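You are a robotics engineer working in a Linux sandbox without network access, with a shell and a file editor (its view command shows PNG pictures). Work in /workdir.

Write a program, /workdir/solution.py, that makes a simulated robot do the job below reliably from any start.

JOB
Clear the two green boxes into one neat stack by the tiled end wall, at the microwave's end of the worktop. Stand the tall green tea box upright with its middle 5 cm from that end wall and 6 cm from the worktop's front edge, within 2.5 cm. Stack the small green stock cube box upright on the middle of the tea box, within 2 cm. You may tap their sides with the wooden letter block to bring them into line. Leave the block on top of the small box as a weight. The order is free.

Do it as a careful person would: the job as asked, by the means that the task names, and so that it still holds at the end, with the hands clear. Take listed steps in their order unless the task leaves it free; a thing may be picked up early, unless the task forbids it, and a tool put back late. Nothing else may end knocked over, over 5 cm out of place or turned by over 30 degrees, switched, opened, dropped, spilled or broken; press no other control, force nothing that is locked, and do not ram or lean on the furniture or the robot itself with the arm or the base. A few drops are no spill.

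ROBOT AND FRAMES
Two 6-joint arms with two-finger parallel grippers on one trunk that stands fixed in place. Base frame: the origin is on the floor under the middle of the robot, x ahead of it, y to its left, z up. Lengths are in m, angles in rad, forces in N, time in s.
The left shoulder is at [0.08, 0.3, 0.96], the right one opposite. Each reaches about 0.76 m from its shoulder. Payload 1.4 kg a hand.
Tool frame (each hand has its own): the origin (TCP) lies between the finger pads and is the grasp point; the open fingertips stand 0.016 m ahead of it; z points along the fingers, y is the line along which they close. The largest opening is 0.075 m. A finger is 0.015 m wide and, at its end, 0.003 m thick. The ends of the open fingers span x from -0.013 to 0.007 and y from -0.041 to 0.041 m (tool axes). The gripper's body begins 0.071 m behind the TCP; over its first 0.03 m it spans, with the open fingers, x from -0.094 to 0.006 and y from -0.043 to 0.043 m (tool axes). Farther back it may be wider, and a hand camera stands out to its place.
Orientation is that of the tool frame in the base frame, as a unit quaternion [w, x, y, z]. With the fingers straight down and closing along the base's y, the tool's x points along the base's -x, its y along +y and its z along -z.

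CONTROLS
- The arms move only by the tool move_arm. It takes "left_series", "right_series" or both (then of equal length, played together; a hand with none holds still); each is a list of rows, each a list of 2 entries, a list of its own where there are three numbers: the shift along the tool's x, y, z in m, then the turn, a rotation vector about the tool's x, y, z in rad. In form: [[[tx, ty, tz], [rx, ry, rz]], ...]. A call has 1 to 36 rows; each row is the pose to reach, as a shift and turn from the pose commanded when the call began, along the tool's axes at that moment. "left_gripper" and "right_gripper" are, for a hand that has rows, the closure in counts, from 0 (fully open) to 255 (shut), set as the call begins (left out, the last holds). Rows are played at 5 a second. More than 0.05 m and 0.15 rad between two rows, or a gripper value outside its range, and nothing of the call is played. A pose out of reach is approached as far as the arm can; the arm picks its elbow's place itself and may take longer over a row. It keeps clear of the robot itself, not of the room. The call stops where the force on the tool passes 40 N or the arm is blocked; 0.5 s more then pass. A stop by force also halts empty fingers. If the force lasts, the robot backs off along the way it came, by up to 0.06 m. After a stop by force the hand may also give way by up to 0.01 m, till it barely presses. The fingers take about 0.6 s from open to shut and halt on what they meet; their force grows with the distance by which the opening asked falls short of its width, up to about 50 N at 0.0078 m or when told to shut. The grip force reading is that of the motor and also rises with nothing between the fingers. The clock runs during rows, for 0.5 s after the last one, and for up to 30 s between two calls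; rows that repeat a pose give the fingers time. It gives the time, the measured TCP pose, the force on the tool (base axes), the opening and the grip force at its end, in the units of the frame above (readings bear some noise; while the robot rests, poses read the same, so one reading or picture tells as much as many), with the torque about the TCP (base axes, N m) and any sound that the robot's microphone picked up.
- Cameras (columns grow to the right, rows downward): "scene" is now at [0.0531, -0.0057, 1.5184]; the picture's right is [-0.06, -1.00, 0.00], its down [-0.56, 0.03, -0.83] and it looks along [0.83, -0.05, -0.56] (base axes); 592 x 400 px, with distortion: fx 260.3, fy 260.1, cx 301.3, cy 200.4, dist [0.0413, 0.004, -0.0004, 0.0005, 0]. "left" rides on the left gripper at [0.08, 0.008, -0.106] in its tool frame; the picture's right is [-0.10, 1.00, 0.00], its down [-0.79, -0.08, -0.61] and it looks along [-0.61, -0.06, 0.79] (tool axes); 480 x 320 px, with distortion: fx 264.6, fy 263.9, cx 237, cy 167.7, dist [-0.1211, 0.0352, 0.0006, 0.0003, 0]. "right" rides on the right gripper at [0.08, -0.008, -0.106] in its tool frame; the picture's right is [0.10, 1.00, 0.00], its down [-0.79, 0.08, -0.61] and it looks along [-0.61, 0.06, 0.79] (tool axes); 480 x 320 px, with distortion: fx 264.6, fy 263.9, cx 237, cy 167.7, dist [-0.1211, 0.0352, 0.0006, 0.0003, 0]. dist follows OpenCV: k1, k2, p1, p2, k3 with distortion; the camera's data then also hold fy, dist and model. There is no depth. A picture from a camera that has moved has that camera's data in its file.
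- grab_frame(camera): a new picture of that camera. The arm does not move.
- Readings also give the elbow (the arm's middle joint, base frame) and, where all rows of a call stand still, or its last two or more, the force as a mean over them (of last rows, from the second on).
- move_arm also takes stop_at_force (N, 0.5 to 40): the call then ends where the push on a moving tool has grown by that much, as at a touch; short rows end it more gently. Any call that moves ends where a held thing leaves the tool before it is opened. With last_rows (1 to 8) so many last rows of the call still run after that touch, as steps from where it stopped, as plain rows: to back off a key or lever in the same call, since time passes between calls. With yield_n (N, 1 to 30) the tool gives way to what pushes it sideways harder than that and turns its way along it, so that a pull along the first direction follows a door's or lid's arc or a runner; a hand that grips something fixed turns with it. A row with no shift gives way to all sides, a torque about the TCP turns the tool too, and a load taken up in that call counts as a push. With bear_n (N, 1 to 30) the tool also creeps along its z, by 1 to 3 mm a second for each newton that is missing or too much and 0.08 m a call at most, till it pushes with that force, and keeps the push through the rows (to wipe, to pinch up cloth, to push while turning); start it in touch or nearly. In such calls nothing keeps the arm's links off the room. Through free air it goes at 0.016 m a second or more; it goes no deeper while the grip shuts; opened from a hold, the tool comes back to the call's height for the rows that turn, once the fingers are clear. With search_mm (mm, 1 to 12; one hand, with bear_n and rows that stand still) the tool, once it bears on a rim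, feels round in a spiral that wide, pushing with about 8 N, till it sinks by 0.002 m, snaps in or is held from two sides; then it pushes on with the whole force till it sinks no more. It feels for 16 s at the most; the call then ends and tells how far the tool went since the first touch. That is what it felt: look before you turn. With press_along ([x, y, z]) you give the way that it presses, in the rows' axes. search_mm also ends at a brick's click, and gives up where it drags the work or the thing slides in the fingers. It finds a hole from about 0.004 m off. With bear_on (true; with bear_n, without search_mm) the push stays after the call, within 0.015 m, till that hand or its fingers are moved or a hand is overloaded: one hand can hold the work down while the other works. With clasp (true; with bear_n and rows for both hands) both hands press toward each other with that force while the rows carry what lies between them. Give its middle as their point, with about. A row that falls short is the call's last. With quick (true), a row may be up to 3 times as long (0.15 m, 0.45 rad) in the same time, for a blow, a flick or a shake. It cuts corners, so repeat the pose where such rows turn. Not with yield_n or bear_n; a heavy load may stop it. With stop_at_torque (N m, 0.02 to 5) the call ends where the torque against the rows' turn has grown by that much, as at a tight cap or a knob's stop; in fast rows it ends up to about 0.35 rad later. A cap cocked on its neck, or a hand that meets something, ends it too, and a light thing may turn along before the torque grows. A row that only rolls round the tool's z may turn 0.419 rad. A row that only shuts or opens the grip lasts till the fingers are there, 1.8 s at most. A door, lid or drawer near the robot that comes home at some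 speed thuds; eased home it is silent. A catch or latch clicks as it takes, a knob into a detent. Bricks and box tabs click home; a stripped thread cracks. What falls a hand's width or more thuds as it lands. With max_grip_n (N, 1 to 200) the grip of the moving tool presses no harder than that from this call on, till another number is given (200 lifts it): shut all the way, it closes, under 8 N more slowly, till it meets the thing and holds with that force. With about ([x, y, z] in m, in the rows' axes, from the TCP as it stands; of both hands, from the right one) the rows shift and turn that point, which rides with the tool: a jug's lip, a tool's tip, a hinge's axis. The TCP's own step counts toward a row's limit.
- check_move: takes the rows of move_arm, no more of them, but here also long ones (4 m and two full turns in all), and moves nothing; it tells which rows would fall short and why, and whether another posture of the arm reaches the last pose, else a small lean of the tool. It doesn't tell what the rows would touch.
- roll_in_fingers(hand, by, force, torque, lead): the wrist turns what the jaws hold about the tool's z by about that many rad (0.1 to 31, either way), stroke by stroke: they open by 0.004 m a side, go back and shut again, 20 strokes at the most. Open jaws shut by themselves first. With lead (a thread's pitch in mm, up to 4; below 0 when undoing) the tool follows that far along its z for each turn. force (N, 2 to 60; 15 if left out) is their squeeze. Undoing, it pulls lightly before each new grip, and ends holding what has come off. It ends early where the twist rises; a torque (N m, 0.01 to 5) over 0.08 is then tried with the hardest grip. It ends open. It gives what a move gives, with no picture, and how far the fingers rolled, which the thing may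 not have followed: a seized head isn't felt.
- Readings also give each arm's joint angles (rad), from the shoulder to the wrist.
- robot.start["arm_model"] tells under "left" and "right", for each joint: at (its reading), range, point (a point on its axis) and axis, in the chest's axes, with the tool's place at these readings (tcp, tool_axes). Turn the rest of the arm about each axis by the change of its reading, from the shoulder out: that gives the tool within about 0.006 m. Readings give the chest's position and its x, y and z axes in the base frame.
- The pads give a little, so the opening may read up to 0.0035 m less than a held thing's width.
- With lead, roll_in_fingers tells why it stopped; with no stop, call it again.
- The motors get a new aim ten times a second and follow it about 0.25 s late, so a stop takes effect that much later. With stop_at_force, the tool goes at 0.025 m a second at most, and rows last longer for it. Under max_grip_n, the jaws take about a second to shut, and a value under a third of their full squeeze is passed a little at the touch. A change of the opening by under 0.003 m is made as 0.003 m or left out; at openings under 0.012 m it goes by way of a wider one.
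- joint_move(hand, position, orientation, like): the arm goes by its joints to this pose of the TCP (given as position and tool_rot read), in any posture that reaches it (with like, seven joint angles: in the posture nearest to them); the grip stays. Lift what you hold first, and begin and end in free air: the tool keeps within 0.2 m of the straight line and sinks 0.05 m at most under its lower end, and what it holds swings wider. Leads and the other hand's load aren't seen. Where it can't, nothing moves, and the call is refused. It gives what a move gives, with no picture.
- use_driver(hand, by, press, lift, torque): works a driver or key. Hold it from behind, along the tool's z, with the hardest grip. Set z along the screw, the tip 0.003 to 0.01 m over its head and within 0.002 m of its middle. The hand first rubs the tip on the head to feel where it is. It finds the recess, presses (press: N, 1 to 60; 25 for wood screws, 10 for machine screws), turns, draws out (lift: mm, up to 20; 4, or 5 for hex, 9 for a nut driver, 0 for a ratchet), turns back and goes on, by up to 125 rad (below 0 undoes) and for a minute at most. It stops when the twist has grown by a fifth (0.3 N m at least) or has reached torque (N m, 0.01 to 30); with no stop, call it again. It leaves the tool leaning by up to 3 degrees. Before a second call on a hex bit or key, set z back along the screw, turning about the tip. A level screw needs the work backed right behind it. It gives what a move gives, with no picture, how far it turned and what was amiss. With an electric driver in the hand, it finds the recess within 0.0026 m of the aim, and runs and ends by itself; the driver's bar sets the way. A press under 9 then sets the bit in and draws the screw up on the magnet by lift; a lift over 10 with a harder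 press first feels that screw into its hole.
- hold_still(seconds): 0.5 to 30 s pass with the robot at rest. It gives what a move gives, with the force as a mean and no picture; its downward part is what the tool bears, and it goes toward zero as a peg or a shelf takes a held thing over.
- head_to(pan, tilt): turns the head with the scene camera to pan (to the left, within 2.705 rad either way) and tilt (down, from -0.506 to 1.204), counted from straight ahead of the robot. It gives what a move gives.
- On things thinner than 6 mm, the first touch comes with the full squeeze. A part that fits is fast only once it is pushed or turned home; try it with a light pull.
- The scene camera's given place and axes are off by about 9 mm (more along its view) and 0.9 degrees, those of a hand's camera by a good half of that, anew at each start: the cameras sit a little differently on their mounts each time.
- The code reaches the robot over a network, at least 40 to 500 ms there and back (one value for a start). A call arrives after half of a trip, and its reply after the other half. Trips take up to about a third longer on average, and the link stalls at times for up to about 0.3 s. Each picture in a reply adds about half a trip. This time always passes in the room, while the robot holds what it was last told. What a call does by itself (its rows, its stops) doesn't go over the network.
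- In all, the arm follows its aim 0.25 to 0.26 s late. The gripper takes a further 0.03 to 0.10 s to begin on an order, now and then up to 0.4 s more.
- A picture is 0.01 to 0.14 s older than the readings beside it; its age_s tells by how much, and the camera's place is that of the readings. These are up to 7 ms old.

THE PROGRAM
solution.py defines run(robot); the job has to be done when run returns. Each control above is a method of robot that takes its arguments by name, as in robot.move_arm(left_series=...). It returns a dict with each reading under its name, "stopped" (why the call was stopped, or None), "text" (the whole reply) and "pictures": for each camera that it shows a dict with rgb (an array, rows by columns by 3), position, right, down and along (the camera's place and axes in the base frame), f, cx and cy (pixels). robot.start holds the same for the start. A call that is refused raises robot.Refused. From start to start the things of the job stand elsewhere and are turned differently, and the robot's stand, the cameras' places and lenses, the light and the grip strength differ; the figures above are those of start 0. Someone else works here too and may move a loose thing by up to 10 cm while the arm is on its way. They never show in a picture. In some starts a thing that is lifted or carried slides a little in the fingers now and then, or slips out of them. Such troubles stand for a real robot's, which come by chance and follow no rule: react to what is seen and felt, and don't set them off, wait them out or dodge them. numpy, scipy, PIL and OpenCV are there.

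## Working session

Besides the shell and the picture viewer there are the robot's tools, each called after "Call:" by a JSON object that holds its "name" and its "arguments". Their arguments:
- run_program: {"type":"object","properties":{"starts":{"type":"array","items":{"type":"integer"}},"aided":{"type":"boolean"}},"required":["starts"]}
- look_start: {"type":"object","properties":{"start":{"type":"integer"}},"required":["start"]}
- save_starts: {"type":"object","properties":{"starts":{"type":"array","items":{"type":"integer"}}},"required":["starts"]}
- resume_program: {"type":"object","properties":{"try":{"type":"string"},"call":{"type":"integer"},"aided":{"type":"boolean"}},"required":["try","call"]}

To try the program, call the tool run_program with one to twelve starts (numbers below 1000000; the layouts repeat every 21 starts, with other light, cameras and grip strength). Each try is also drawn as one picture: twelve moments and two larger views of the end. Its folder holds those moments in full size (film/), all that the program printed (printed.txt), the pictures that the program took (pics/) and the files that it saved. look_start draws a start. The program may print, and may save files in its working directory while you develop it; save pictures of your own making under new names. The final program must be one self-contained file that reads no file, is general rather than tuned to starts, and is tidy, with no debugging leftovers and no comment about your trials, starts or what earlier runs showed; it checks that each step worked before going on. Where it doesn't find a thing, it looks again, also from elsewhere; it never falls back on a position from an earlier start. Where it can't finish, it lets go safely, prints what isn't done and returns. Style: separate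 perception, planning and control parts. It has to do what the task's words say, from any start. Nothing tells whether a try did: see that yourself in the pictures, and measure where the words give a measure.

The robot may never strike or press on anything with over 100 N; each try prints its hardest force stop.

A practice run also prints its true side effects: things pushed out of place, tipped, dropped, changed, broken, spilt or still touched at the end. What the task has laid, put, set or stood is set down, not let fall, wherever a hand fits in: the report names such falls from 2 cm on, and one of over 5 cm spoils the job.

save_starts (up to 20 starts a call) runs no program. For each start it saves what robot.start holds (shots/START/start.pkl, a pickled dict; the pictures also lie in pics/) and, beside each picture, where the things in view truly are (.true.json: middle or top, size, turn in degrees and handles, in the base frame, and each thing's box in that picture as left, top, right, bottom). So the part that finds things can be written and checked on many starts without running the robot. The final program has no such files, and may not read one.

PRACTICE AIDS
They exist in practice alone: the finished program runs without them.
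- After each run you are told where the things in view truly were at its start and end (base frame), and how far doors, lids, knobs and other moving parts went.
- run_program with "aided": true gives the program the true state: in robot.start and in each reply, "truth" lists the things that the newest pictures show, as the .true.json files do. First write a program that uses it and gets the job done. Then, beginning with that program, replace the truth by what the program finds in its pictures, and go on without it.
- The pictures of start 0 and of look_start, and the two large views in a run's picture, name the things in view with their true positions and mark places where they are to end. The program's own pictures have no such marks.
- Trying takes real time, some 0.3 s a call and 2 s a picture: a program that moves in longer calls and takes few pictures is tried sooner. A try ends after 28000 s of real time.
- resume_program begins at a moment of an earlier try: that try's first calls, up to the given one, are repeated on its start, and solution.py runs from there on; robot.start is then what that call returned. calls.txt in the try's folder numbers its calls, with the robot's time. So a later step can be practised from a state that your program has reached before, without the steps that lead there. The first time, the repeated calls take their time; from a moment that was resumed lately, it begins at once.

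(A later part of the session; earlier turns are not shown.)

```bash
cd /workdir && cat build.sh && wc -l src/*.py && ls runs | tail -20
```

```text
#!/bin/bash
# build.sh [final]
cd /workdir
python - "$1" <<'PY'
import glob,sys
parts=[open(f).read().strip('\n') for f in sorted(glob.glob('src/[a-y]_*.py'))]
if sys.argv[1]!='final': parts.append(open('src/z_record.py').read().strip('\n'))
open('solution.py','w').write('\n\n\n'.join(parts)+'\n')
PY
python -c "import ast;ast.parse(open('/workdir/solution.py').read())" && wc -l solution.py
  175 src/a_geometry.py
  406 src/b_vision.py
  364 src/c_world.py
  431 src/d_plan.py
  343 src/e_control.py
   76 src/z_record.py
 1795 total
013_start15
013_start16
013_start18
013_start19
013_start20
013_start3
013_start5
013_start7
014_start40
014_start41
014_start42
014_start43
014_start44
014_start45
014_start46
014_start47
014_start48
014_start49
014_start50
014_start51
```

```bash
cd /workdir && cat src/a_geometry.py src/b_vision.py
```

```text
"""Stacks the tea box, the stock cube box and the letter block in the corner of the worktop."""

import contextlib
import functools
import itertools
import math
from collections import namedtuple

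import cv2
import numpy as np

# =====================================================================================
# What is known beforehand, and small geometry helpers
# =====================================================================================

TOP = 0.91                  # height of the worktop
SLAB = 0.038                # height of its front face
SIZES = {
    "tea": np.array([0.075, 0.065, 0.13]),
    "stock": np.array([0.07, 0.04, 0.06]),
    "block": np.array([0.04, 0.04, 0.04]),
}
HANDS = ("left", "right")
X, Y, Z = np.eye(3)
DEG = np.pi / 180


def turn(rotation_vector):
    return cv2.Rodrigues(np.asarray(rotation_vector, float))[0]


def turn_vector(rotation):
    return cv2.Rodrigues(np.ascontiguousarray(rotation[:3, :3]))[0].ravel()


def frame(rotation=None, position=(0, 0, 0)):
    """A pose as a 4 x 4 matrix."""
    pose = np.eye(4)
    if rotation is not None:
        pose[:3, :3] = rotation
    pose[:3, 3] = position
    return pose


def twist(six):
    """The pose made of a shift and a rotation vector."""
    return frame(turn(six[3:]), six[:3])


def inverse(pose):
    return frame(pose[:3, :3].T, -pose[:3, :3].T @ pose[:3, 3])


def apply(pose, points):
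    return points @ pose[:3, :3].T + pose[:3, 3]


def shifted(pose, shift):
    return frame(pose[:3, :3], pose[:3, 3] + shift)


def turned(pose, rotation_vector):
    """The pose turned about its own origin, by a rotation vector in the outer frame."""
    return frame(turn(rotation_vector) @ pose[:3, :3], pose[:3, 3])


def from_quaternion(quaternion):
    w, vector = quaternion[0], np.array(quaternion[1:], float)
    length = np.linalg.norm(vector)
    return turn(vector * 2 * np.arctan2(length, w) / max(length, 1e-12))


def corners(size):
    return np.array(list(itertools.product((-0.5, 0.5), repeat=3))) * size


def distance_between(first, second):
    return np.linalg.norm(first[:3, 3] - second[:3, 3])


def angle_between(first, second):
    cosine = (np.trace(first[:3, :3].T @ second[:3, :3]) - 1) / 2
    return math.acos(min(1.0, max(-1.0, cosine)))


def wrapped(angle, period=2 * np.pi):
    return (angle + period / 2) % period - period / 2


def ladder(extent, step):
    """Evenly spaced values around zero that cover -extent to extent."""
    count = int(extent / step + 0.5)
    return np.arange(-count, count + 1) * step


def heading(azimuth):
    return np.array([math.cos(azimuth), math.sin(azimuth), 0.0])


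def hand_axes(azimuth, pitch, roll=0.0):
    """Tool axes for fingers that point toward azimuth, raised by pitch from straight down."""
    along = math.sin(pitch) * heading(azimuth) - math.cos(pitch) * Z
    across = heading(azimuth + np.pi / 2)
    under = -math.cos(pitch) * heading(azimuth) - math.sin(pitch) * Z
    return np.column_stack([under, across, along]) @ turn(roll * Z)


def upward_axis(pose):
    """Which of a box's axes is nearest to upright."""
    return int(np.argmax(np.abs(pose[2, :3])))


def half_height(name, pose):
    return np.abs(pose[2, :3]) @ SIZES[name] / 2


def squared(pose, direction):
    """A box's pose, turned as little as makes one of its faces look along that direction."""
    nearness = direction @ pose[:3, :3]
    axis = int(np.argmax(np.abs(nearness)))
    lean = np.cross(pose[:3, axis] * np.sign(nearness[axis]), direction)
    sine = np.linalg.norm(lean)
    return turned(pose, lean * math.asin(min(sine, 1.0)) / max(sine, 1e-9))


def resting(name, pose, support):
    """The pose levelled and set on a support of that height."""
    pose = squared(pose, Z)
    return shifted(pose, Z * (support + half_height(name, pose) - pose[2, 3]))


Posture = namedtuple("Posture", "slack angles points axes")
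UPPER_ARM, FOREARM, WRIST_LINK, ELBOW_SET = 0.264, 0.2523, 0.074, 0.2405
JOINT_RANGES = ((-1.53, 2.05), (0.04, 3.05), (-1.53, 1.53), (-1.53, 1.53), (-2.05, 2.05))


def solve_arm(hand, tool):
    """Where an arm's joints lie for a tool pose, and its slack to the limits of reach (roughly, in m)."""
    base = np.array([0.06, 0.3 if hand == "left" else -0.3, 0.96])
    along = tool[:3, 2]
    wrist = tool[:3, 3] - 0.1664 * along - 0.044 * tool[:3, 0]
    azimuth = math.atan2(wrist[1] - base[1], wrist[0] - base[0])
    out, side = heading(azimuth), heading(azimuth + np.pi / 2)
    yaw, rise = math.asin(max(-1.0, min(1.0, along @ side))), math.atan2(along[2], along @ out)
    link_normal = math.sin(rise) * out - math.cos(rise) * Z
    shoulder = base + 0.02 * out
    bend_point = wrist - WRIST_LINK * (math.cos(rise) * out + math.sin(rise) * Z)
    run, climb = (bend_point - shoulder) @ out, bend_point[2] - shoulder[2]
    span = math.hypot(run, climb)
    bend = math.acos(max(-1.0, min(1.0, (span ** 2 - UPPER_ARM ** 2 - FOREARM ** 2) / (2 * UPPER_ARM * FOREARM))))
    lift = math.atan2(climb, run) + math.atan2(FOREARM * math.sin(bend), UPPER_ARM + FOREARM * math.cos(bend))
    elbow = shoulder + UPPER_ARM * (math.cos(lift) * out + math.sin(lift) * Z)
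    roll = math.atan2(-tool[:3, 1] @ link_normal, tool[:3, 0] @ link_normal)
    angles = (np.pi / 2 - lift, bend + ELBOW_SET, lift - bend - rise - ELBOW_SET, yaw, roll)
    room = min(min(angle - low, high - angle) for angle, (low, high) in zip(angles, JOINT_RANGES))
    return Posture(min(UPPER_ARM + FOREARM - span, 0.12 * room), np.array([azimuth, *angles]),
                   np.array([base, shoulder, elbow, bend_point, wrist, wrist]),
                   np.array([Z, side, side, side, link_normal, along]))


def joint_levers(hand, tool):
    """For each joint, the shift and turn of the tool (in its own axes) that one radian makes."""
    posture = solve_arm(hand, tool)
    return np.hstack([np.cross(posture.axes, tool[:3, 3] - posture.points) @ tool[:3, :3], posture.axes @ tool[:3, :3]])



def within_reach(hand, tool):
    """The pose, drawn in as far as keeps the arm off its limits."""
    joints = solve_arm(hand, tool).points
    span = joints[3] - joints[1]
    tool = shifted(tool, span * min(0.0, (UPPER_ARM + FOREARM - 0.0025) / np.linalg.norm(span) - 1))
    angles = solve_arm(hand, tool).angles[1:]
    allowed = np.clip(angles, *np.transpose(JOINT_RANGES) + [[DEG], [-DEG]])
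    return tool @ twist((allowed - angles) @ joint_levers(hand, tool)[1:])
# =====================================================================================
# Perception: pictures, models of what they show, and matching the two
# =====================================================================================

Segment = namedtuple("Segment", "start end outward cue")
Samples = namedtuple("Samples", "points pixels normals cues segments")
Match = namedtuple("Match", "score index shift")

# An edge cue lists the colour layers that may drop outward across it, and a drop that counts.
EDGE_CUES = {
    "green": (("green", 0.06),),
    "solid": (("solid", 0.06),),
    "label": (("pale", 0.05),),
    "wood": (("warm", 0.04),),
    "tiles": (("broad", 0.06),),
    "dark": (("dark", 0.07),),
    "beige": (("blue", 0.012), ("warm", 0.04)),
    "plain": (("bare", 0.012), ("broad", 0.04), ("light", 0.04)),
}


class Picture:
    """One camera picture, its lens and the colour layers drawn from it."""

    def __init__(self, data):
        axes = np.array([data["right"], data["down"], data["along"]], float).T
        self.given_pose = frame(turn(turn_vector(axes)), data["position"])
        self.focal = np.array([data["f"], data.get("fy", data["f"])])
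        self.centre = np.array([data["cx"], data["cy"]])
        self.distortion = data.get("dist", np.zeros(5))
        self.height, self.width = data["rgb"].shape[:2]
        smooth = cv2.GaussianBlur(data["rgb"].astype(np.float32), (0, 0), 0.8)
        red, green, blue = cv2.split(np.log(smooth + 15))
        greenness = np.clip(green - red - 2 * np.maximum(blue - green - 0.1, 0), -0.2, 0.5)
        self.layers = {
            "green": greenness,
            "solid": cv2.morphologyEx(greenness, cv2.MORPH_CLOSE, np.ones((17, 17), np.uint8)),
            "pale": np.clip(blue - red, -0.6, -0.05),
            "warm": np.clip(red - blue, 0.05, 0.55),
            "broad": cv2.morphologyEx(np.maximum(red - blue, 0.15), cv2.MORPH_OPEN, np.ones((7, 7), np.uint8)),
            "blue": np.minimum(blue - green, -0.05),
            "bare": cv2.morphologyEx(np.minimum(blue - green, -0.05), cv2.MORPH_OPEN, np.ones((9, 9), np.uint8)),
            "red": red - green,
            "dark": -(red + green + blue) / 3,
            "light": cv2.morphologyEx(red, cv2.MORPH_CLOSE, np.ones((11, 11), np.uint8)),
        }
        self.slopes = {
            name: np.dstack([cv2.Sobel(layer, cv2.CV_32F, 1, 0), cv2.Sobel(layer, cv2.CV_32F, 0, 1)]) / 8
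            for name, layer in self.layers.items()
        }
        self.hues = {
            "green": np.clip((self.layers["green"] - 0.27) / 0.12, -1, 1),
            "warm": np.clip((red - blue - 0.12) / 0.1, -1, 1),
        }

    def project(self, points):
        """Pixels of points given in the camera's frame."""
        x, y = (points[:, :2] / np.maximum(points[:, 2:], 1e-3)).T
        k1, k2, p1, p2, k3 = self.distortion
        r2 = np.minimum(x * x + y * y, 3.0)
        gain = 1 + r2 * (k1 + r2 * (k2 + r2 * k3))
        bent = np.column_stack([x * gain + 2 * p1 * x * y + p2 * (r2 + 2 * x * x),
                                y * gain + 2 * p2 * x * y + p1 * (r2 + 2 * y * y)])
        return bent * self.focal + self.centre

    def holds(self, pixels, border=3):
        return ((pixels >= border) & (pixels < (self.width - border, self.height - border))).all(axis=-1)

    def cover(self, bodies, margin):
        """A mask of the convex bodies, each given by its corners in the camera's frame."""
        mask = np.zeros((self.height, self.width), np.uint8)
        for body in bodies:
            a, b = np.triu_indices(len(body), 1)
            points = (body[a] + np.linspace(0, 1, 5)[:, None, None] * (body[b] - body[a])).reshape(-1, 3)
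            points = points[points[:, 2] > 0.02]
            if len(points) > 2:
                pixels = np.clip(self.project(points), -2000, 2000).round().astype(np.int32)
                cv2.fillConvexPoly(mask, cv2.convexHull(pixels), 1)
        return cv2.dilate(mask, np.ones((2 * margin + 1, 2 * margin + 1), np.uint8))


def read_at(image, pixels):
    """An image's values at an array of pixels, of any shape."""
    spots = pixels.reshape(1, -1, 2).astype(np.float32)
    values = cv2.remap(image, spots, None, cv2.INTER_LINEAR, borderMode=cv2.BORDER_REPLICATE)
    return values.reshape(pixels.shape[:-1] + image.shape[2:])


class Lines:
    """A model that is nothing but fixed line segments."""

    hue = None

    def __init__(self, segments, slack):
        self.fixed, self.slack = segments, slack

    def segments(self, eye):
        return self.fixed


class Cuboid:
    """A box or block: its outline, and the hue to expect on and around it."""

    def __init__(self, name):
        self.size = SIZES[name]
        self.printed = name != "block"
        self.slack = 0.0004 if self.printed else 0.0007
        self.hue = "green" if self.printed else "warm"
        self.cues = ("green", "solid") if self.printed else ("beige", "plain")      # from afar, from near by

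    def facing(self, eye):
        return [(axis, side) for axis in range(3) for side in (-1, 1) if side * eye[axis] > self.size[axis] / 2]

    def segments(self, eye):
        seen, axes, found = self.facing(eye), np.eye(3), []
        usual = self.cues[int(np.linalg.norm(eye) < 0.2)]
        for (axis, side), other, way in itertools.product(seen, range(3), (-1, 1)):
            if other != axis and (other, way) not in seen:
                middle = (side * axes[axis] + way * axes[other]) * self.size / 2
                half = axes[3 - axis - other] * self.size * 0.42
                cue = "label" if self.printed and (axis, other, way) == (1, 2, -1) else usual
                found.append(Segment(middle - half, middle + half, way * axes[other], cue))
        return found

    def spots(self, eye):
        """Points on the faces in view, with the hue expected there: +1 has it, -1 lacks it."""
        points, signs = [], []
        for axis, side in self.facing(eye):
            normal = side * np.eye(3)[axis]
            sight = eye - normal * self.size / 2
            slant = normal @ sight / np.linalg.norm(sight)
            if slant < 0.2:
                continue
            layout = FACE_PRINTS[axis] if self.printed else BLOCK_FACE
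            for across, up, sign in layout[::1 if slant > 0.45 else 2]:
                points.append(np.insert([across, up], axis, side / 2) * self.size)
                signs.append(sign)
        return np.array(points).reshape(-1, 3), np.array(signs)


# Spots on a box's narrow side, wide side and lid: across, up (shares of the face), green or not.
FACE_PRINTS = (
    [(a, u, 1) for u in (0.05, 0.2) for a in (-0.35, 0, 0.35)] + [(a, -0.28, -1) for a in (-0.2, 0, 0.2)],
    [(a, u, 1) for u in (0.4, -0.15) for a in (-0.42, 0.42)]
    + [(a, u, -1) for u in (-0.44, -0.3) for a in (-0.24, 0.24)] + [(0, -0.44, -1)],
    [(a, u, 1) for u in (-0.28, 0.28) for a in (-0.28, 0.28)] + [(0, 0, 1)],
)
BLOCK_FACE = [(a, u, 1) for u in (-0.39, 0, 0.39) for a in (-0.39, 0, 0.39)]


def sample_outline(picture, model, pose, spacing):
    """Points along a model's outline as the camera would see them with the model at this pose."""
    share = np.linspace(0, 1, 64)[:, None]
    parts = []
    for index, segment in enumerate(model.segments(inverse(pose)[:3, 3])):
        points = segment.start + share * (segment.end - segment.start)
        seen = apply(pose, points)
        pixels = picture.project(seen)
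        inside = np.flatnonzero(picture.holds(pixels) & (seen[:, 2] > 0.03))
        if len(inside) < 2:
            continue
        along = np.gradient(pixels, axis=0)[inside]
        run = np.cumsum(np.linalg.norm(along, axis=1))
        count = int(np.clip(run[-1] / spacing + 0.5, 1, 24))
        pick = np.searchsorted(run, (np.arange(count) + 0.5) / count * run[-1])
        along, pick = along[pick], inside[pick]
        normals = along[:, ::-1] * (1, -1) / (np.linalg.norm(along, axis=1, keepdims=True) + 1e-9)
        out = picture.project(seen[pick] + 0.001 * pose[:3, :3] @ segment.outward) - pixels[pick]
        normals *= np.where((normals * out).sum(axis=1, keepdims=True) < 0, -1, 1)
        parts.append((points[pick], pixels[pick], normals, np.full(count, segment.cue, "U5"), np.full(count, index)))
    return Samples(*map(np.concatenate, zip(*parts))) if parts else None


class Matcher:
    """Finds a model in one picture. Nothing of it shows on the covered pixels, and no outline on the hidden ones."""

    PAD = 64
    HIDDEN_SCORE = 0.3

    def __init__(self, picture, model, covered, backdrop=0):
        self.picture, self.model, self.covered, self.hidden = picture, model, covered, covered | backdrop
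        self.maps = {}

    def padded(self, image, mask, neutral):
        return np.pad(np.where(mask, np.float32(neutral), image), self.PAD, constant_values=neutral)

    def visible_share(self, pixels):
        return (read_at(self.hidden, pixels) == 0).mean()

    def edge_map(self, cue, direction):
        if (cue, direction) not in self.maps:
            normal = np.array([np.cos(direction * np.pi / 8), np.sin(direction * np.pi / 8)], np.float32)
            strength = np.max([-(self.picture.slopes[layer] @ normal) / drop for layer, drop in EDGE_CUES[cue]], axis=0)
            strength = cv2.GaussianBlur(np.maximum(strength, 0), (0, 0), 0.7)
            self.maps[cue, direction] = self.padded(strength ** 2 / (strength ** 2 + 0.4), self.hidden,
                                                    self.HIDDEN_SCORE)
        return self.maps[cue, direction]

    def hue_map(self):
        if "hue" not in self.maps:
            self.maps["hue"] = self.padded(self.picture.hues[self.model.hue], self.covered, 0)
        return self.maps["hue"]

    def spacing(self, pose):
        if self.model.hue is None:
            return 7
        return max(2.5, self.model.size.sum() / 18 * self.picture.focal[0] / max(pose[2, 3], 0.05))

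    def scores(self, pose, reach):
        """How well the model fits, for each shift in the picture of up to reach pixels."""
        def around(image, pixel):
            column, row = np.round(pixel).astype(int) + self.PAD
            return image[row - reach:row + reach + 1, column - reach:column + reach + 1]

        samples = sample_outline(self.picture, self.model, pose, self.spacing(pose))
        if samples is None:
            return None
        directions = np.round(np.arctan2(*samples.normals.T[::-1]) / (np.pi / 8)).astype(int) % 16
        total = sum(around(self.edge_map(cue, direction), pixel)
                    for cue, direction, pixel in zip(samples.cues, directions, samples.pixels))
        total = (total + 2 * self.HIDDEN_SCORE) / (len(directions) + 2)
        if self.model.hue is not None:
            points, signs = self.model.spots(inverse(pose)[:3, 3])
            pixels = self.picture.project(apply(pose, points))
            inside = self.picture.holds(pixels)
            agreement = sum(sign * around(self.hue_map(), pixel) for sign, pixel in zip(signs[inside], pixels[inside]))
            total = total + 0.4 * (agreement / max(len(signs), 1) - 0.7)
        return total

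    def search(self, poses, reach):
        """The best of these poses and its best shift in the picture."""
        reach = int(min(reach, self.PAD))
        steps = np.arange(-reach, reach + 1) / reach
        penalty = 0.04 * (steps[:, None] ** 2 + steps ** 2)
        best = Match(-1, 0, np.zeros(2))
        for index, pose in enumerate(poses):
            scores = self.scores(pose, reach)
            if scores is not None:
                row, column = np.unravel_index(np.argmax(scores - penalty), scores.shape)
                score = scores[row, column] - penalty[row, column]
                if score > best.score:
                    best = Match(score, index, np.array([column, row]) - reach)
        return best

    def edges(self, pose, shift=0, reach=2.5):
        """The picture's edges next to the model's outline: the samples moved onto them, their noise,
        and the share of the unhidden outline that has such an edge."""
        samples = sample_outline(self.picture, self.model, pose, 0.6 * self.spacing(pose))
        if samples is None:
            return None, None, 0
        depths = apply(pose, samples.points)[:, 2]
        offsets = ladder(reach * max(1, 0.13 / np.median(depths)) + 0.5, 0.25)
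        lanes = (samples.pixels + shift)[:, None] + offsets[:, None] * samples.normals[:, None]
        strength = np.zeros(lanes.shape[:2])
        for cue in set(samples.cues):
            for layer, drop in EDGE_CUES[cue]:
                fall = -(read_at(self.picture.slopes[layer], lanes) * samples.normals[:, None]).sum(axis=2) / drop
                strength = np.maximum(strength, fall * (samples.cues == cue)[:, None])
        strength = cv2.GaussianBlur(strength, (7, 1), 1.5)
        peak, rows = strength.argmax(axis=1), np.arange(len(lanes))
        free = self.picture.holds(lanes[rows, peak]) & (read_at(self.hidden, samples.pixels + shift) == 0)
        good = free & (strength[rows, peak] > 0.6) & (peak > 0) & (peak < len(offsets) - 1)
        if good.sum() < 5:
            return None, None, 0
        found = Samples(*(part[good] for part in samples._replace(pixels=lanes[rows, peak])))
        blur = np.hypot(0.4, self.model.slack * self.picture.focal[0] / depths[good])
        sharing = np.bincount(found.segments)[found.segments]
        return found, blur * np.sqrt(np.maximum(sharing / 2, 1)), good.sum() / free.sum()


class Estimate:
    """A Gaussian belief over named groups of numbers."""

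    def __init__(self):
        self.mean, self.covariance, self.slots = np.zeros(0), np.zeros((0, 0)), {}

    def reset(self, name, spread, value=0.0):
        """Starts a group anew, independent of all else."""
        if name not in self.slots:
            self.slots[name] = np.arange(len(self.mean), len(self.mean) + len(spread))
            self.mean = np.pad(self.mean, (0, len(spread)))
            self.covariance = np.pad(self.covariance, (0, len(spread)))
        slot = self.slots[name]
        self.mean[slot] = value
        self.covariance[slot, :] = self.covariance[:, slot] = 0
        self.loosen(name, spread)

    def loosen(self, name, spread):
        self.covariance[self.slots[name], self.slots[name]] += np.square(spread)

    def loosen_along(self, name, step):
        self.covariance[np.ix_(self.slots[name], self.slots[name])] += np.outer(step, step)

    def fade(self, name, keep, spread):
        """Lets a group drift back toward zero and its usual spread."""
        scale = np.ones(len(self.mean))
        scale[self.slots[name]] = keep
        self.mean, self.covariance = self.mean * scale, self.covariance * np.outer(scale, scale)
        self.loosen(name, spread * math.sqrt(1 - keep ** 2))

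    def snapshot(self):
        return Fit(self.mean.copy(), self.covariance.copy(), 0.0, {})

    def accept(self, fit):
        self.mean, self.covariance = fit.state.copy(), (fit.covariance + fit.covariance.T) / 2

    def get(self, name, state=None):
        return (self.mean if state is None else state)[self.slots[name]]

    def slopes(self, names, function, state):
        """A function's value and its derivatives by the numbers of the named groups."""
        value = function(state)
        slopes = np.zeros((len(value), len(state)))
        for index in np.concatenate([self.slots[name] for name in names]):
            nudged = state.copy()
            nudged[index] += 1e-5
            slopes[:, index] = (function(nudged) - value) / 1e-5
        return value, slopes

    def spread(self, names, function):
        slopes = self.slopes(names, function, self.mean)[1]
        return np.sqrt(np.diag(slopes @ self.covariance @ slopes.T))

    def solve(self, names, errors, noise, state, outlier):
        """One Gauss-Newton step from state toward zero errors: the new state, its covariance,
        and how surprising it is."""
        value, slopes = self.slopes(names, errors, state)
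        noise = noise * np.sqrt(1 + (value / outlier) ** 2)
        coupling = slopes @ self.covariance
        weights = np.linalg.inv(coupling @ slopes.T + np.diag(noise ** 2))
        pull = weights @ (slopes @ (state - self.mean) - value)
        surprise = pull @ coupling @ slopes.T @ pull
        return self.mean + coupling.T @ pull, self.covariance - coupling.T @ weights @ coupling, surprise


Track = namedtuple("Track", "name groups pose_of matcher pose shift")
Fit = namedtuple("Fit", "state covariance surprise support")


def fit_outlines(estimate, tracks):
    """Refines the matches of one picture together. A track's pose_of(state) is its model's pose in the
    camera and depends on its groups; its pose and shift tell where the search found it."""
    state, groups, surprises = estimate.mean, sorted({group for track in tracks for group in track.groups}), []
    for reach, outliers in ((3.5, (1e3, 4.0, 2.0)), (2.5, (1.5, 1.0)), (2.0, (1.0,))):
        edges = [track.matcher.edges(track.pose, track.shift, reach) for track in tracks]
        seen = [(track, found, noise) for track, (found, noise, _) in zip(tracks, edges) if found]
        support = {track.name: edge[2] for track, edge in zip(tracks, edges)}
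        if not seen:
            return Fit(estimate.mean, estimate.covariance, np.inf, support)

        def errors(trial):
            return np.concatenate([
                ((track.matcher.picture.project(apply(track.pose_of(trial), found.points)) - found.pixels)
                 * found.normals).sum(axis=1) for track, found, _ in seen])

        noises = np.concatenate([noise for _, _, noise in seen])
        for outlier in outliers:
            state, covariance, surprise = estimate.solve(groups, errors, noises, state, outlier)
            surprises.append(surprise)
        tracks = [track._replace(pose=track.pose_of(state), shift=0) for track in tracks]
    return Fit(state, covariance, max(surprises[1], surprises[-1]), support)


# One finger, in the tool's axes, with y counted outward from its pad.
FINGER_OUTER_EDGE = np.array([[0.007, 0.003, 0.015], [0.007, 0.0072, -0.012], [0.007, 0.0225, -0.05]])
FINGER_INNER_EDGE = np.array([[0.005, 0, 0.016], [-0.004, 0, 0.016], [-0.027, 0, -0.0137]])
FINGER_BODY = np.array([[0.007, 0, 0.016], [0.007, 0.003, 0.016], [-0.005, 0, 0.016], [-0.005, 0.003, 0.016],
                        [0.007, 0.026, -0.058], [0.007, 0, -0.058], [-0.06, 0, -0.058], [-0.085, 0.026, -0.07]])
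HAND_BASE = corners(np.array([0.1, 0.1, 0.04])) + (-0.042, 0, -0.083)
WRIST_BODY = corners(np.array([0.06, 0.06, 0.09])) + (-0.044, 0, -0.14)
CAMERA_STICK = corners(np.array([0.11, 0.022, 0.022])) + (0.048, 0, -0.118)


def on_finger(points, side, opening):
    return (points + Y * opening / 2) * (1, side, 1)


def finger_lines(opening):
    segments = []
    for side in (-1, 1):
        for edge, outward in ((FINGER_OUTER_EDGE, side * Y), (FINGER_INNER_EDGE, -side * Y)):
            points = on_finger(edge, side, opening)
            segments += [Segment(a, b, outward, "dark") for a, b in zip(points, points[1:])]
        tip = on_finger(np.array([[0.007, 0.0008, 0.016], [0.007, 0.0022, 0.016]]), side, opening)
        segments.append(Segment(tip[0], tip[1], X + Z, "dark"))
    return Lines(segments, 0.0003)


def hand_bodies(opening):
    return [on_finger(FINGER_BODY, side, opening) for side in (-1, 1)] + [HAND_BASE]


def arm_bodies(hand, tool, opening):
    """A hand and its arm as convex bodies in the base frame."""
    joints = solve_arm(hand, tool).points
    links = [np.vstack([start + corners(0.06), end + corners(0.06)]) for start, end in zip(joints[1:4], joints[2:5])]
    return [apply(tool, body) for body in hand_bodies(opening) + [WRIST_BODY, CAMERA_STICK]] + links


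# In a frame at the corner where the worktop's front edge meets the end wall.
FRONT_EDGE = Lines([Segment(np.array([0, a, -SLAB]), np.array([0, a + 0.24, -SLAB]), -Z, "wood")
                    for a in (0.01, 0.25, 0.49)], 0.0007)
FRONT_FACE = np.array([[0, along, height] for along in (0, 1.1) for height in (0, -0.1)])
WALL_FOOT = Lines([Segment(np.array([0.015, -0.004, 0]), np.array([0.19, -0.004, 0]), -Y, "tiles")], 0.001)
```

```bash
cd /workdir && cat src/c_world.py
```

```text
RESTING_TURNS = {
    "tea": [np.eye(3), turn(X * np.pi / 2), turn(Y * np.pi / 2)],
    "stock": [np.eye(3), turn(X * np.pi), turn(X * np.pi / 2), turn(Y * np.pi / 2)],
    "block": [np.eye(3)],
}
CARRIERS = {"tea": [], "stock": ["tea"], "block": ["tea", "stock"]}


def arm_groups(hand):
    return [hand + " joints", hand + " fixed", hand + " wander"]


class World:
    """What the pictures have shown: the things, the worktop's corner, and how cameras and arms err."""

    FOUND = 0.5
    SUPPORTED, SURE = 0.6, 0.73
    SURPRISING = 30
    WANDER = np.array([0.002] * 3 + [0.5 * DEG] * 3)

    def __init__(self, readings, openings):
        self.estimate = Estimate()
        self.estimate.reset("scene", [0.006, 0.006, 0.012] + [0.65 * DEG] * 3)
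        self.forget_corner()
        for hand in HANDS:
            self.estimate.reset(hand + " mount", [0.003, 0.003, 0.007] + [0.5 * DEG] * 3)
            self.estimate.reset(hand + " joints", np.array([0.9, 1.2, 1.2, 2.2, 1.7, 2.0]) * DEG)
            self.estimate.reset(hand + " fixed", [0.003] * 3 + [0.6 * DEG] * 3)
            self.estimate.reset(hand + " wander", self.WANDER)
        self.mounts, self.calibrated = {}, set()
        self.turns, self.holders = {}, {}
        self.readings = readings
        self.note_arms(readings, openings)

    # ---- the current belief

    def corner(self, state=None):
        return np.append(self.estimate.get("corner", state), TOP)

    def knows(self, name):
        return name in self.turns

    def own_pose(self, name, state=None):
        """A thing's pose in the base frame or, while it is held, in the tool's frame."""
        value = self.estimate.get(name, state)
        return frame(turn(value[3:]) @ self.turns[name], value[:3])

    def pose(self, name, state=None):
        own = self.own_pose(name, state)
        return self.tool(self.holders[name], state) @ own if name in self.holders else own

    def loose_things(self):
        return {name: self.pose(name) for name in self.turns if name not in self.holders}

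    def tool(self, hand, state=None):
        """Where a tool truly is."""
        return self.readings[hand] @ self.arm_error(hand, self.levers[hand], state)

    def arm_error(self, hand, levers, state=None):
        """The true tool pose in the frame of the pose that the arm reads."""
        joints, fixed, wander = (self.estimate.get(group, state) for group in arm_groups(hand))
        return twist(joints @ levers + fixed + wander)

    def reading_for(self, hand, tool):
        """What the arm will read when its tool truly has this pose."""
        reading = tool
        for _ in range(2):
            reading = tool @ inverse(self.arm_error(hand, joint_levers(hand, reading)))
        return reading

    def mount(self, hand, state=None):
        return self.mounts[hand] @ twist(self.estimate.get(hand + " mount", state))

    # ---- changes

    def note_arms(self, readings, openings):
        """Takes in new readings. The farther an arm has gone, the less is known of its small errors."""
        for hand in HANDS:
            before, now = self.readings[hand], readings[hand]
            travel = distance_between(before, now) / 0.2 + angle_between(before, now) / 0.7
            self.estimate.fade(hand + " wander", math.exp(-travel - 0.02), self.WANDER)
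        self.readings, self.openings = readings, openings
        self.levers = {hand: joint_levers(hand, readings[hand]) for hand in HANDS}

    def doubt_arm(self, hand):
        self.estimate.loosen(hand + " joints", np.full(6, 0.5 * DEG))

    def note_head_turn(self):
        self.estimate.loosen("scene", [0.001] * 3 + [0.4 * DEG] * 3)

    def put(self, name, pose, spread):
        self.forget(name)
        self.turns[name] = pose[:3, :3]
        self.estimate.reset(name, spread, np.append(pose[:3, 3], np.zeros(3)))

    def put_resting(self, name, pose, shift_spread, turn_spread):
        self.put(name, pose, [shift_spread, shift_spread, 0.0005, 0.002, 0.002, turn_spread])

    def put_held(self, name, hand):
        """The fingers have shut on a thing, which centres it and squares it to them."""
        pose = inverse(self.tool(hand)) @ self.pose(name)
        self.put_in_fingers(name, hand, squared(pose, Y), 0.002, 1.5 * DEG)

    def put_in_fingers(self, name, hand, pose, shift_spread, pitch_spread):
        self.put(name, shifted(pose, -Y * pose[1, 3]),
                 [shift_spread, 0.001, shift_spread, 1.5 * DEG, pitch_spread, 1.5 * DEG])
        self.holders[name] = hand

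    def forget(self, name):
        self.turns.pop(name, None)
        self.holders.pop(name, None)

    def forget_corner(self):
        self.estimate.reset("corner", [0.1, 0.1], [0.5, -0.5])
        self.corner_found = False

    # ---- views

    def view(self, camera, data):
        picture = Picture(data)
        if camera not in HANDS:
            bodies = [body for hand in HANDS for body in arm_bodies(hand, self.tool(hand), self.openings[hand])]
            return View(self, picture, None, ["scene"],
                        lambda state: picture.given_pose @ twist(self.estimate.get("scene", state)), bodies)
        self.mounts.setdefault(camera, inverse(self.readings[camera]) @ picture.given_pose)
        if camera not in self.calibrated and camera not in self.holders.values() and self.openings[camera] > 0.05:
            self.calibrate_mount(camera, picture, self.openings[camera])
        bodies = [apply(self.tool(camera), body) for body in hand_bodies(self.openings[camera])]
        return View(self, picture, camera, arm_groups(camera) + [camera + " mount"],
                    lambda state: self.tool(camera, state) @ self.mount(camera, state), bodies)

    def calibrate_mount(self, hand, picture, opening):
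        """Finds how a hand's camera sits from the outline of its own fingers."""
        matcher = Matcher(picture, finger_lines(opening), picture.cover([], 0))
        poses = [shifted(inverse(self.mount(hand)), Z * depth) for depth in np.arange(-0.021, 0.022, 0.003)]
        match = matcher.search(poses, 22)
        fit = fit_outlines(self.estimate, [Track("fingers", [hand + " mount"], lambda s: inverse(self.mount(hand, s)),
                                                 matcher, poses[match.index], match.shift)])
        if fit.support["fingers"] > 0.72 and fit.surprise < self.SURPRISING:
            self.estimate.accept(fit)
            self.calibrated.add(hand)


class View:
    """One picture, and the ways to learn about the world from it."""

    def __init__(self, world, picture, hand, groups, camera_of, robot_bodies):
        self.world, self.estimate, self.picture, self.hand = world, world.estimate, picture, hand
        self.groups, self.camera_of, self.seen = groups, camera_of, set()
        self.screens = [apply(self.from_base(), body) for body in robot_bodies]

    def from_base(self, state=None):
        return inverse(self.camera_of(state))

    def subject(self, name):
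        """A model, the groups that its pose in the camera depends on, and that pose as a function."""
        world = self.world
        if name in ("edge", "wall"):
            return (FRONT_EDGE if name == "edge" else WALL_FOOT, self.groups + ["corner"],
                    lambda state: self.from_base(state) @ frame(None, world.corner(state)))
        groups = {name, *self.groups, *(arm_groups(world.holders[name]) if name in world.holders else ())}
        return Cuboid(name), sorted(groups), lambda state: self.from_base(state) @ world.pose(name, state)

    def matcher(self, name, model, depth):
        """A matcher that leaves out the robot and things in front, and expects no outline against the other box."""
        in_front, behind, margin = list(self.screens), [], 3 if self.hand else 2
        if name in SIZES and self.camera_of(None)[2, 3] < TOP:
            in_front.append(apply(self.from_base(), self.world.corner() + FRONT_FACE))
        for other in self.world.turns.keys() - {name}:
            pose = self.from_base() @ self.world.pose(other)
            if pose[2, 3] < depth or {name, other} == {"tea", "stock"}:
                (in_front if pose[2, 3] < depth else behind).append(apply(pose, corners(SIZES[other])))
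        return Matcher(self.picture, model, self.picture.cover(in_front, margin), self.picture.cover(behind, margin))

    def would_show(self, name, share):
        """Whether that share of a thing's outline would be in plain view, were it where it is believed to be."""
        model, _, pose_of = self.subject(name)
        pose = pose_of(None)
        samples = sample_outline(self.picture, model, pose, 7)
        if samples is None or pose[2, 3] < 0.05 or not self.picture.holds(self.picture.project(pose[None, :3, 3]))[0]:
            return False
        return self.matcher(name, model, pose[2, 3]).visible_share(samples.pixels) > share

    def track(self, name, leeway=0.0):
        """Searches near the expected place, and up to leeway (m) beyond what the belief allows."""
        model, groups, pose_of = self.subject(name)
        pose = pose_of(None)
        samples = sample_outline(self.picture, model, pose, 7)
        if samples is None or len(samples.points) < 6:
            return None
        middle = samples.points.mean(axis=0, keepdims=True) if model.hue is None else np.zeros((1, 3))
        centre = apply(pose, middle)[0]
        if centre[2] < 0.05:
            return None
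        matcher = self.matcher(name, model, np.inf if model.hue is None else centre[2])
        visible = matcher.visible_share(samples.pixels)
        if visible < 0.25:
            return None
        spread = self.estimate.spread(groups, lambda state: np.append(
            apply(pose_of(state), middle), turn_vector(pose_of(state) @ inverse(pose))))
        sight = centre / np.linalg.norm(centre)
        reach = (3 * spread[:2].max() + leeway) * self.picture.focal[0] / centre[2] + 3
        upright = self.from_base()[:3, 2]
        if model.hue is None:
            guesses = [[frame(turn(sight * roll)) @ pose for roll in ladder(2.5 * spread[5], DEG)]]
        elif self.hand and self.world.holders.get(name) == self.hand:
            guesses, reach = [[shifted(pose, sight * depth) for depth in ladder(0.004, 0.004)]], 7
        else:
            guesses = [[shifted(turned(pose, upright * yaw), sight * depth)
                        for yaw in ladder(2 * np.linalg.norm(spread[3:] * upright), 9 * DEG)]
                       for depth in ladder(2.5 * spread[2] + leeway, 0.035 * centre[2])]
        matches = [matcher.search(poses, reach) for poses in guesses]
        best = max(match.score for match in matches)
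        if best < World.FOUND * (0.3 + 0.7 * visible):
            return None
        rivals = [Track(name, groups, pose_of, matcher, poses[match.index], match.shift)
                  for poses, match in zip(guesses, matches) if match.score >= best - (0.05 if self.hand else 0)]
        return max(rivals, key=self.credit) if len(rivals) > 1 else rivals[0]

    def reseat(self, name):
        """Notes how far a thing has slid down in the fingers of this camera's hand."""
        model, _, pose_of = self.subject(name)
        pose, seats = pose_of(None), []
        matcher = self.matcher(name, model, pose[2, 3])
        sight, upright = pose[:3, 3] / np.linalg.norm(pose[:3, 3]), self.from_base()[:3, 2]
        for drop in np.arange(-4, 12) * 0.003:
            poses = [shifted(pose, sight * depth - upright * drop) for depth in ladder(0.012 if drop else 0.004, 0.004)]
            match = matcher.search(poses, 7)
            support = matcher.edges(poses[match.index], match.shift, 3.5)[2]
            seats.append((match.score + support - 0.15 * bool(drop), drop, poses[match.index]))
        _, drop, seat = max(seats, key=lambda entry: entry[0])
        if drop > 0:
            self.world.put_in_fingers(name, self.hand, self.world.mount(self.hand) @ seat, 0.003, 3 * DEG)

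    def credit(self, track):
        """How well a match stands up to being fitted."""
        fit = fit_outlines(self.estimate, [track])
        return fit.support[track.name] - min(fit.surprise, 100) / 200

    def learn(self, focus=()):
        """Fits all that is where it is expected. Things in focus are sought more widely, and may have
        shifted. Returns the names of what was seen."""
        for name in focus:
            if self.hand and self.world.holders.get(name) == self.hand:
                self.reseat(name)
        before = self.estimate.snapshot()
        tracks = []
        for name in ["edge", *focus, *(other for other in self.world.turns if other not in focus), "wall"]:
            track = None if name in self.seen else self.track(name, 0.012 if name in focus else 0.0)
            if track:
                tracks.append(track)
                if name == "edge" or self.hand and name in focus:
                    fit = fit_outlines(self.estimate, [track])
                    if fit.surprise < World.SURPRISING:
                        self.estimate.accept(fit)
        self.estimate.accept(before)
        loosened = False
        while tracks:
            fit = fit_outlines(self.estimate, tracks)
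            strict = focus if loosened else [name for name in focus if self.hand and name not in self.world.holders]
            margins = {name: support - (World.SURE if name in strict else World.SUPPORTED)
                       for name, support in fit.support.items()}
            worst = min(tracks, key=lambda track: margins[track.name])
            if fit.surprise < World.SURPRISING and margins[worst.name] > 0:
                self.estimate.accept(fit)
                self.seen |= {track.name for track in tracks}
                return self.seen
            doubted = [track.name for track in tracks if track.name in focus]
            if doubted and not loosened and (worst.name in focus or fit.surprise >= World.SURPRISING):
                for name in doubted:
                    self.loosen(name)
                loosened = True
            else:
                tracks = [track for track in tracks if track is not worst]
        self.estimate.accept(before)
        return self.seen

    def loosen(self, name):
        if name in self.world.holders:
            down = -self.world.tool(self.world.holders[name])[2, :3]
            self.estimate.loosen(name, [0.004, 0, 0.004, 0, 4 * DEG, 0])
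            self.estimate.loosen_along(name, np.append(0.012 * down, np.zeros(3)))
        else:
            self.estimate.loosen(name, [0.015, 0.015, 0, 0, 0, 10 * DEG])

    def find_corner(self):
        """Sweeps the front edge and then the foot of the end wall through the picture."""
        for index, (name, way) in enumerate((("edge", X), ("wall", Y))):
            model, groups, pose_of = self.subject(name)
            matcher = self.matcher(name, model, np.inf)
            start, axis = pose_of(None), self.from_base()[:3, :3] @ way
            poses = [shifted(start, axis * step) for step in ladder(0.2, 0.005)]
            match = matcher.search(poses, 1)
            fit = fit_outlines(self.estimate, [Track(name, groups, pose_of, matcher, poses[match.index], match.shift)])
            if match.score < World.FOUND or fit.support[name] < World.SUPPORTED:
                self.world.forget_corner()
                return
            self.estimate.accept(fit)
        self.seen |= {"edge", "wall"}
        self.world.corner_found = True

    def blobs(self, name, hidden):
        """Middles and radii of the patches that have the thing's telling colour."""
        layers = self.picture.layers
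        if name == "block":
            usual = cv2.blur(layers["red"], (41, 41))
            mask = (layers["red"] > np.maximum(usual, 0.2) + 0.13) & (layers["blue"] > -0.4)
        else:
            mask = self.picture.hues["green"] > 0.3
        mask = cv2.morphologyEx((mask & (hidden == 0)).astype(np.uint8), cv2.MORPH_CLOSE, np.ones((5, 5), np.uint8))
        _, _, stats, middles = cv2.connectedComponentsWithStats(mask)
        return [(middle, max(stat[2:4]) / 2) for stat, middle in zip(stats[1:], middles[1:])
                if stat[4] > (5 if name == "block" else 25)]

    def places(self, name):
        """Points on the worktop and on other things, where this one could be standing."""
        ahead, along = np.mgrid[0:0.26:0.01, 0.01:1.1:0.01].reshape(2, -1)
        free = (ahead < 0.2) | (along > 0.44)
        groups = [np.column_stack([ahead, along, 0 * ahead])[free] + self.world.corner()]
        for other, pose in self.world.loose_things().items():
            if other in CARRIERS[name]:
                groups.append((pose[:3, 3] + Z * half_height(other, pose))[None])
        return groups

    def find(self, name):
        """Searches the whole worktop for a thing whose place is not known."""
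        self.world.forget(name)
        model, camera = Cuboid(name), self.from_base()
        matcher = self.matcher(name, model, 0.0)
        period = np.pi / 2 if name == "block" else np.pi
        best = (World.FOUND, None)
        for (middle, radius), places in itertools.product(self.blobs(name, matcher.hidden), self.places(name)):
            seen = apply(camera, places + Z * model.size[2] / 2)
            size = model.size.max() * self.picture.focal[0] / np.maximum(seen[:, 2], 0.05)
            miss = np.linalg.norm(self.picture.project(seen) - middle, axis=1)
            near = np.flatnonzero((miss < 0.6 * size + radius) & (seen[:, 2] > 0.1) & (radius > 0.1 * size))
            depths = np.round(np.log(seen[near, 2]) / (0.08 if self.hand else 10))
            for depth in set(depths):
                index = min(near[depths == depth], key=lambda i: miss[i])
                for tipped, rest in enumerate(RESTING_TURNS[name]):
                    turns = [turn(Z * yaw) @ rest for yaw in np.arange(0, period, 10 * DEG)]
                    if name == "stock" and tipped > 1:
                        turns += [turn(Z * np.pi) @ rotation for rotation in turns]
                    score, pose = self.scan(name, matcher, turns, places[index], radius + 0.4 * size[index])
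                    if np.linalg.norm((places - pose[:3, 3])[:, :2], axis=1).min() < 0.035:
                        best = max(best, (score - 0.03 * bool(tipped), pose), key=lambda entry: entry[0])
        if best[1] is not None:
            self.world.put_resting(name, best[1], 0.01, 6 * DEG)
            if name not in self.learn([name]):
                self.world.forget(name)

    def scan(self, name, matcher, turns, place, reach):
        """The best pose near a place, among these turns, and its score."""
        camera, support = self.from_base(), place[2]
        for reach in (reach, 4):
            poses = [resting(name, frame(rotation, place), support) for rotation in turns]
            match = matcher.search([camera @ pose for pose in poses], reach)
            centre = poses[match.index][:3, 3]
            pixels = self.picture.project(apply(camera, centre + 0.001 * np.array([0 * X, X, Y])))
            slopes = (pixels[1:] - pixels[0]).T / 0.001
            place = centre + np.append(np.linalg.lstsq(slopes, match.shift, rcond=0.25)[0], 0)
        return match.score, resting(name, frame(turns[match.index], place), support)
```

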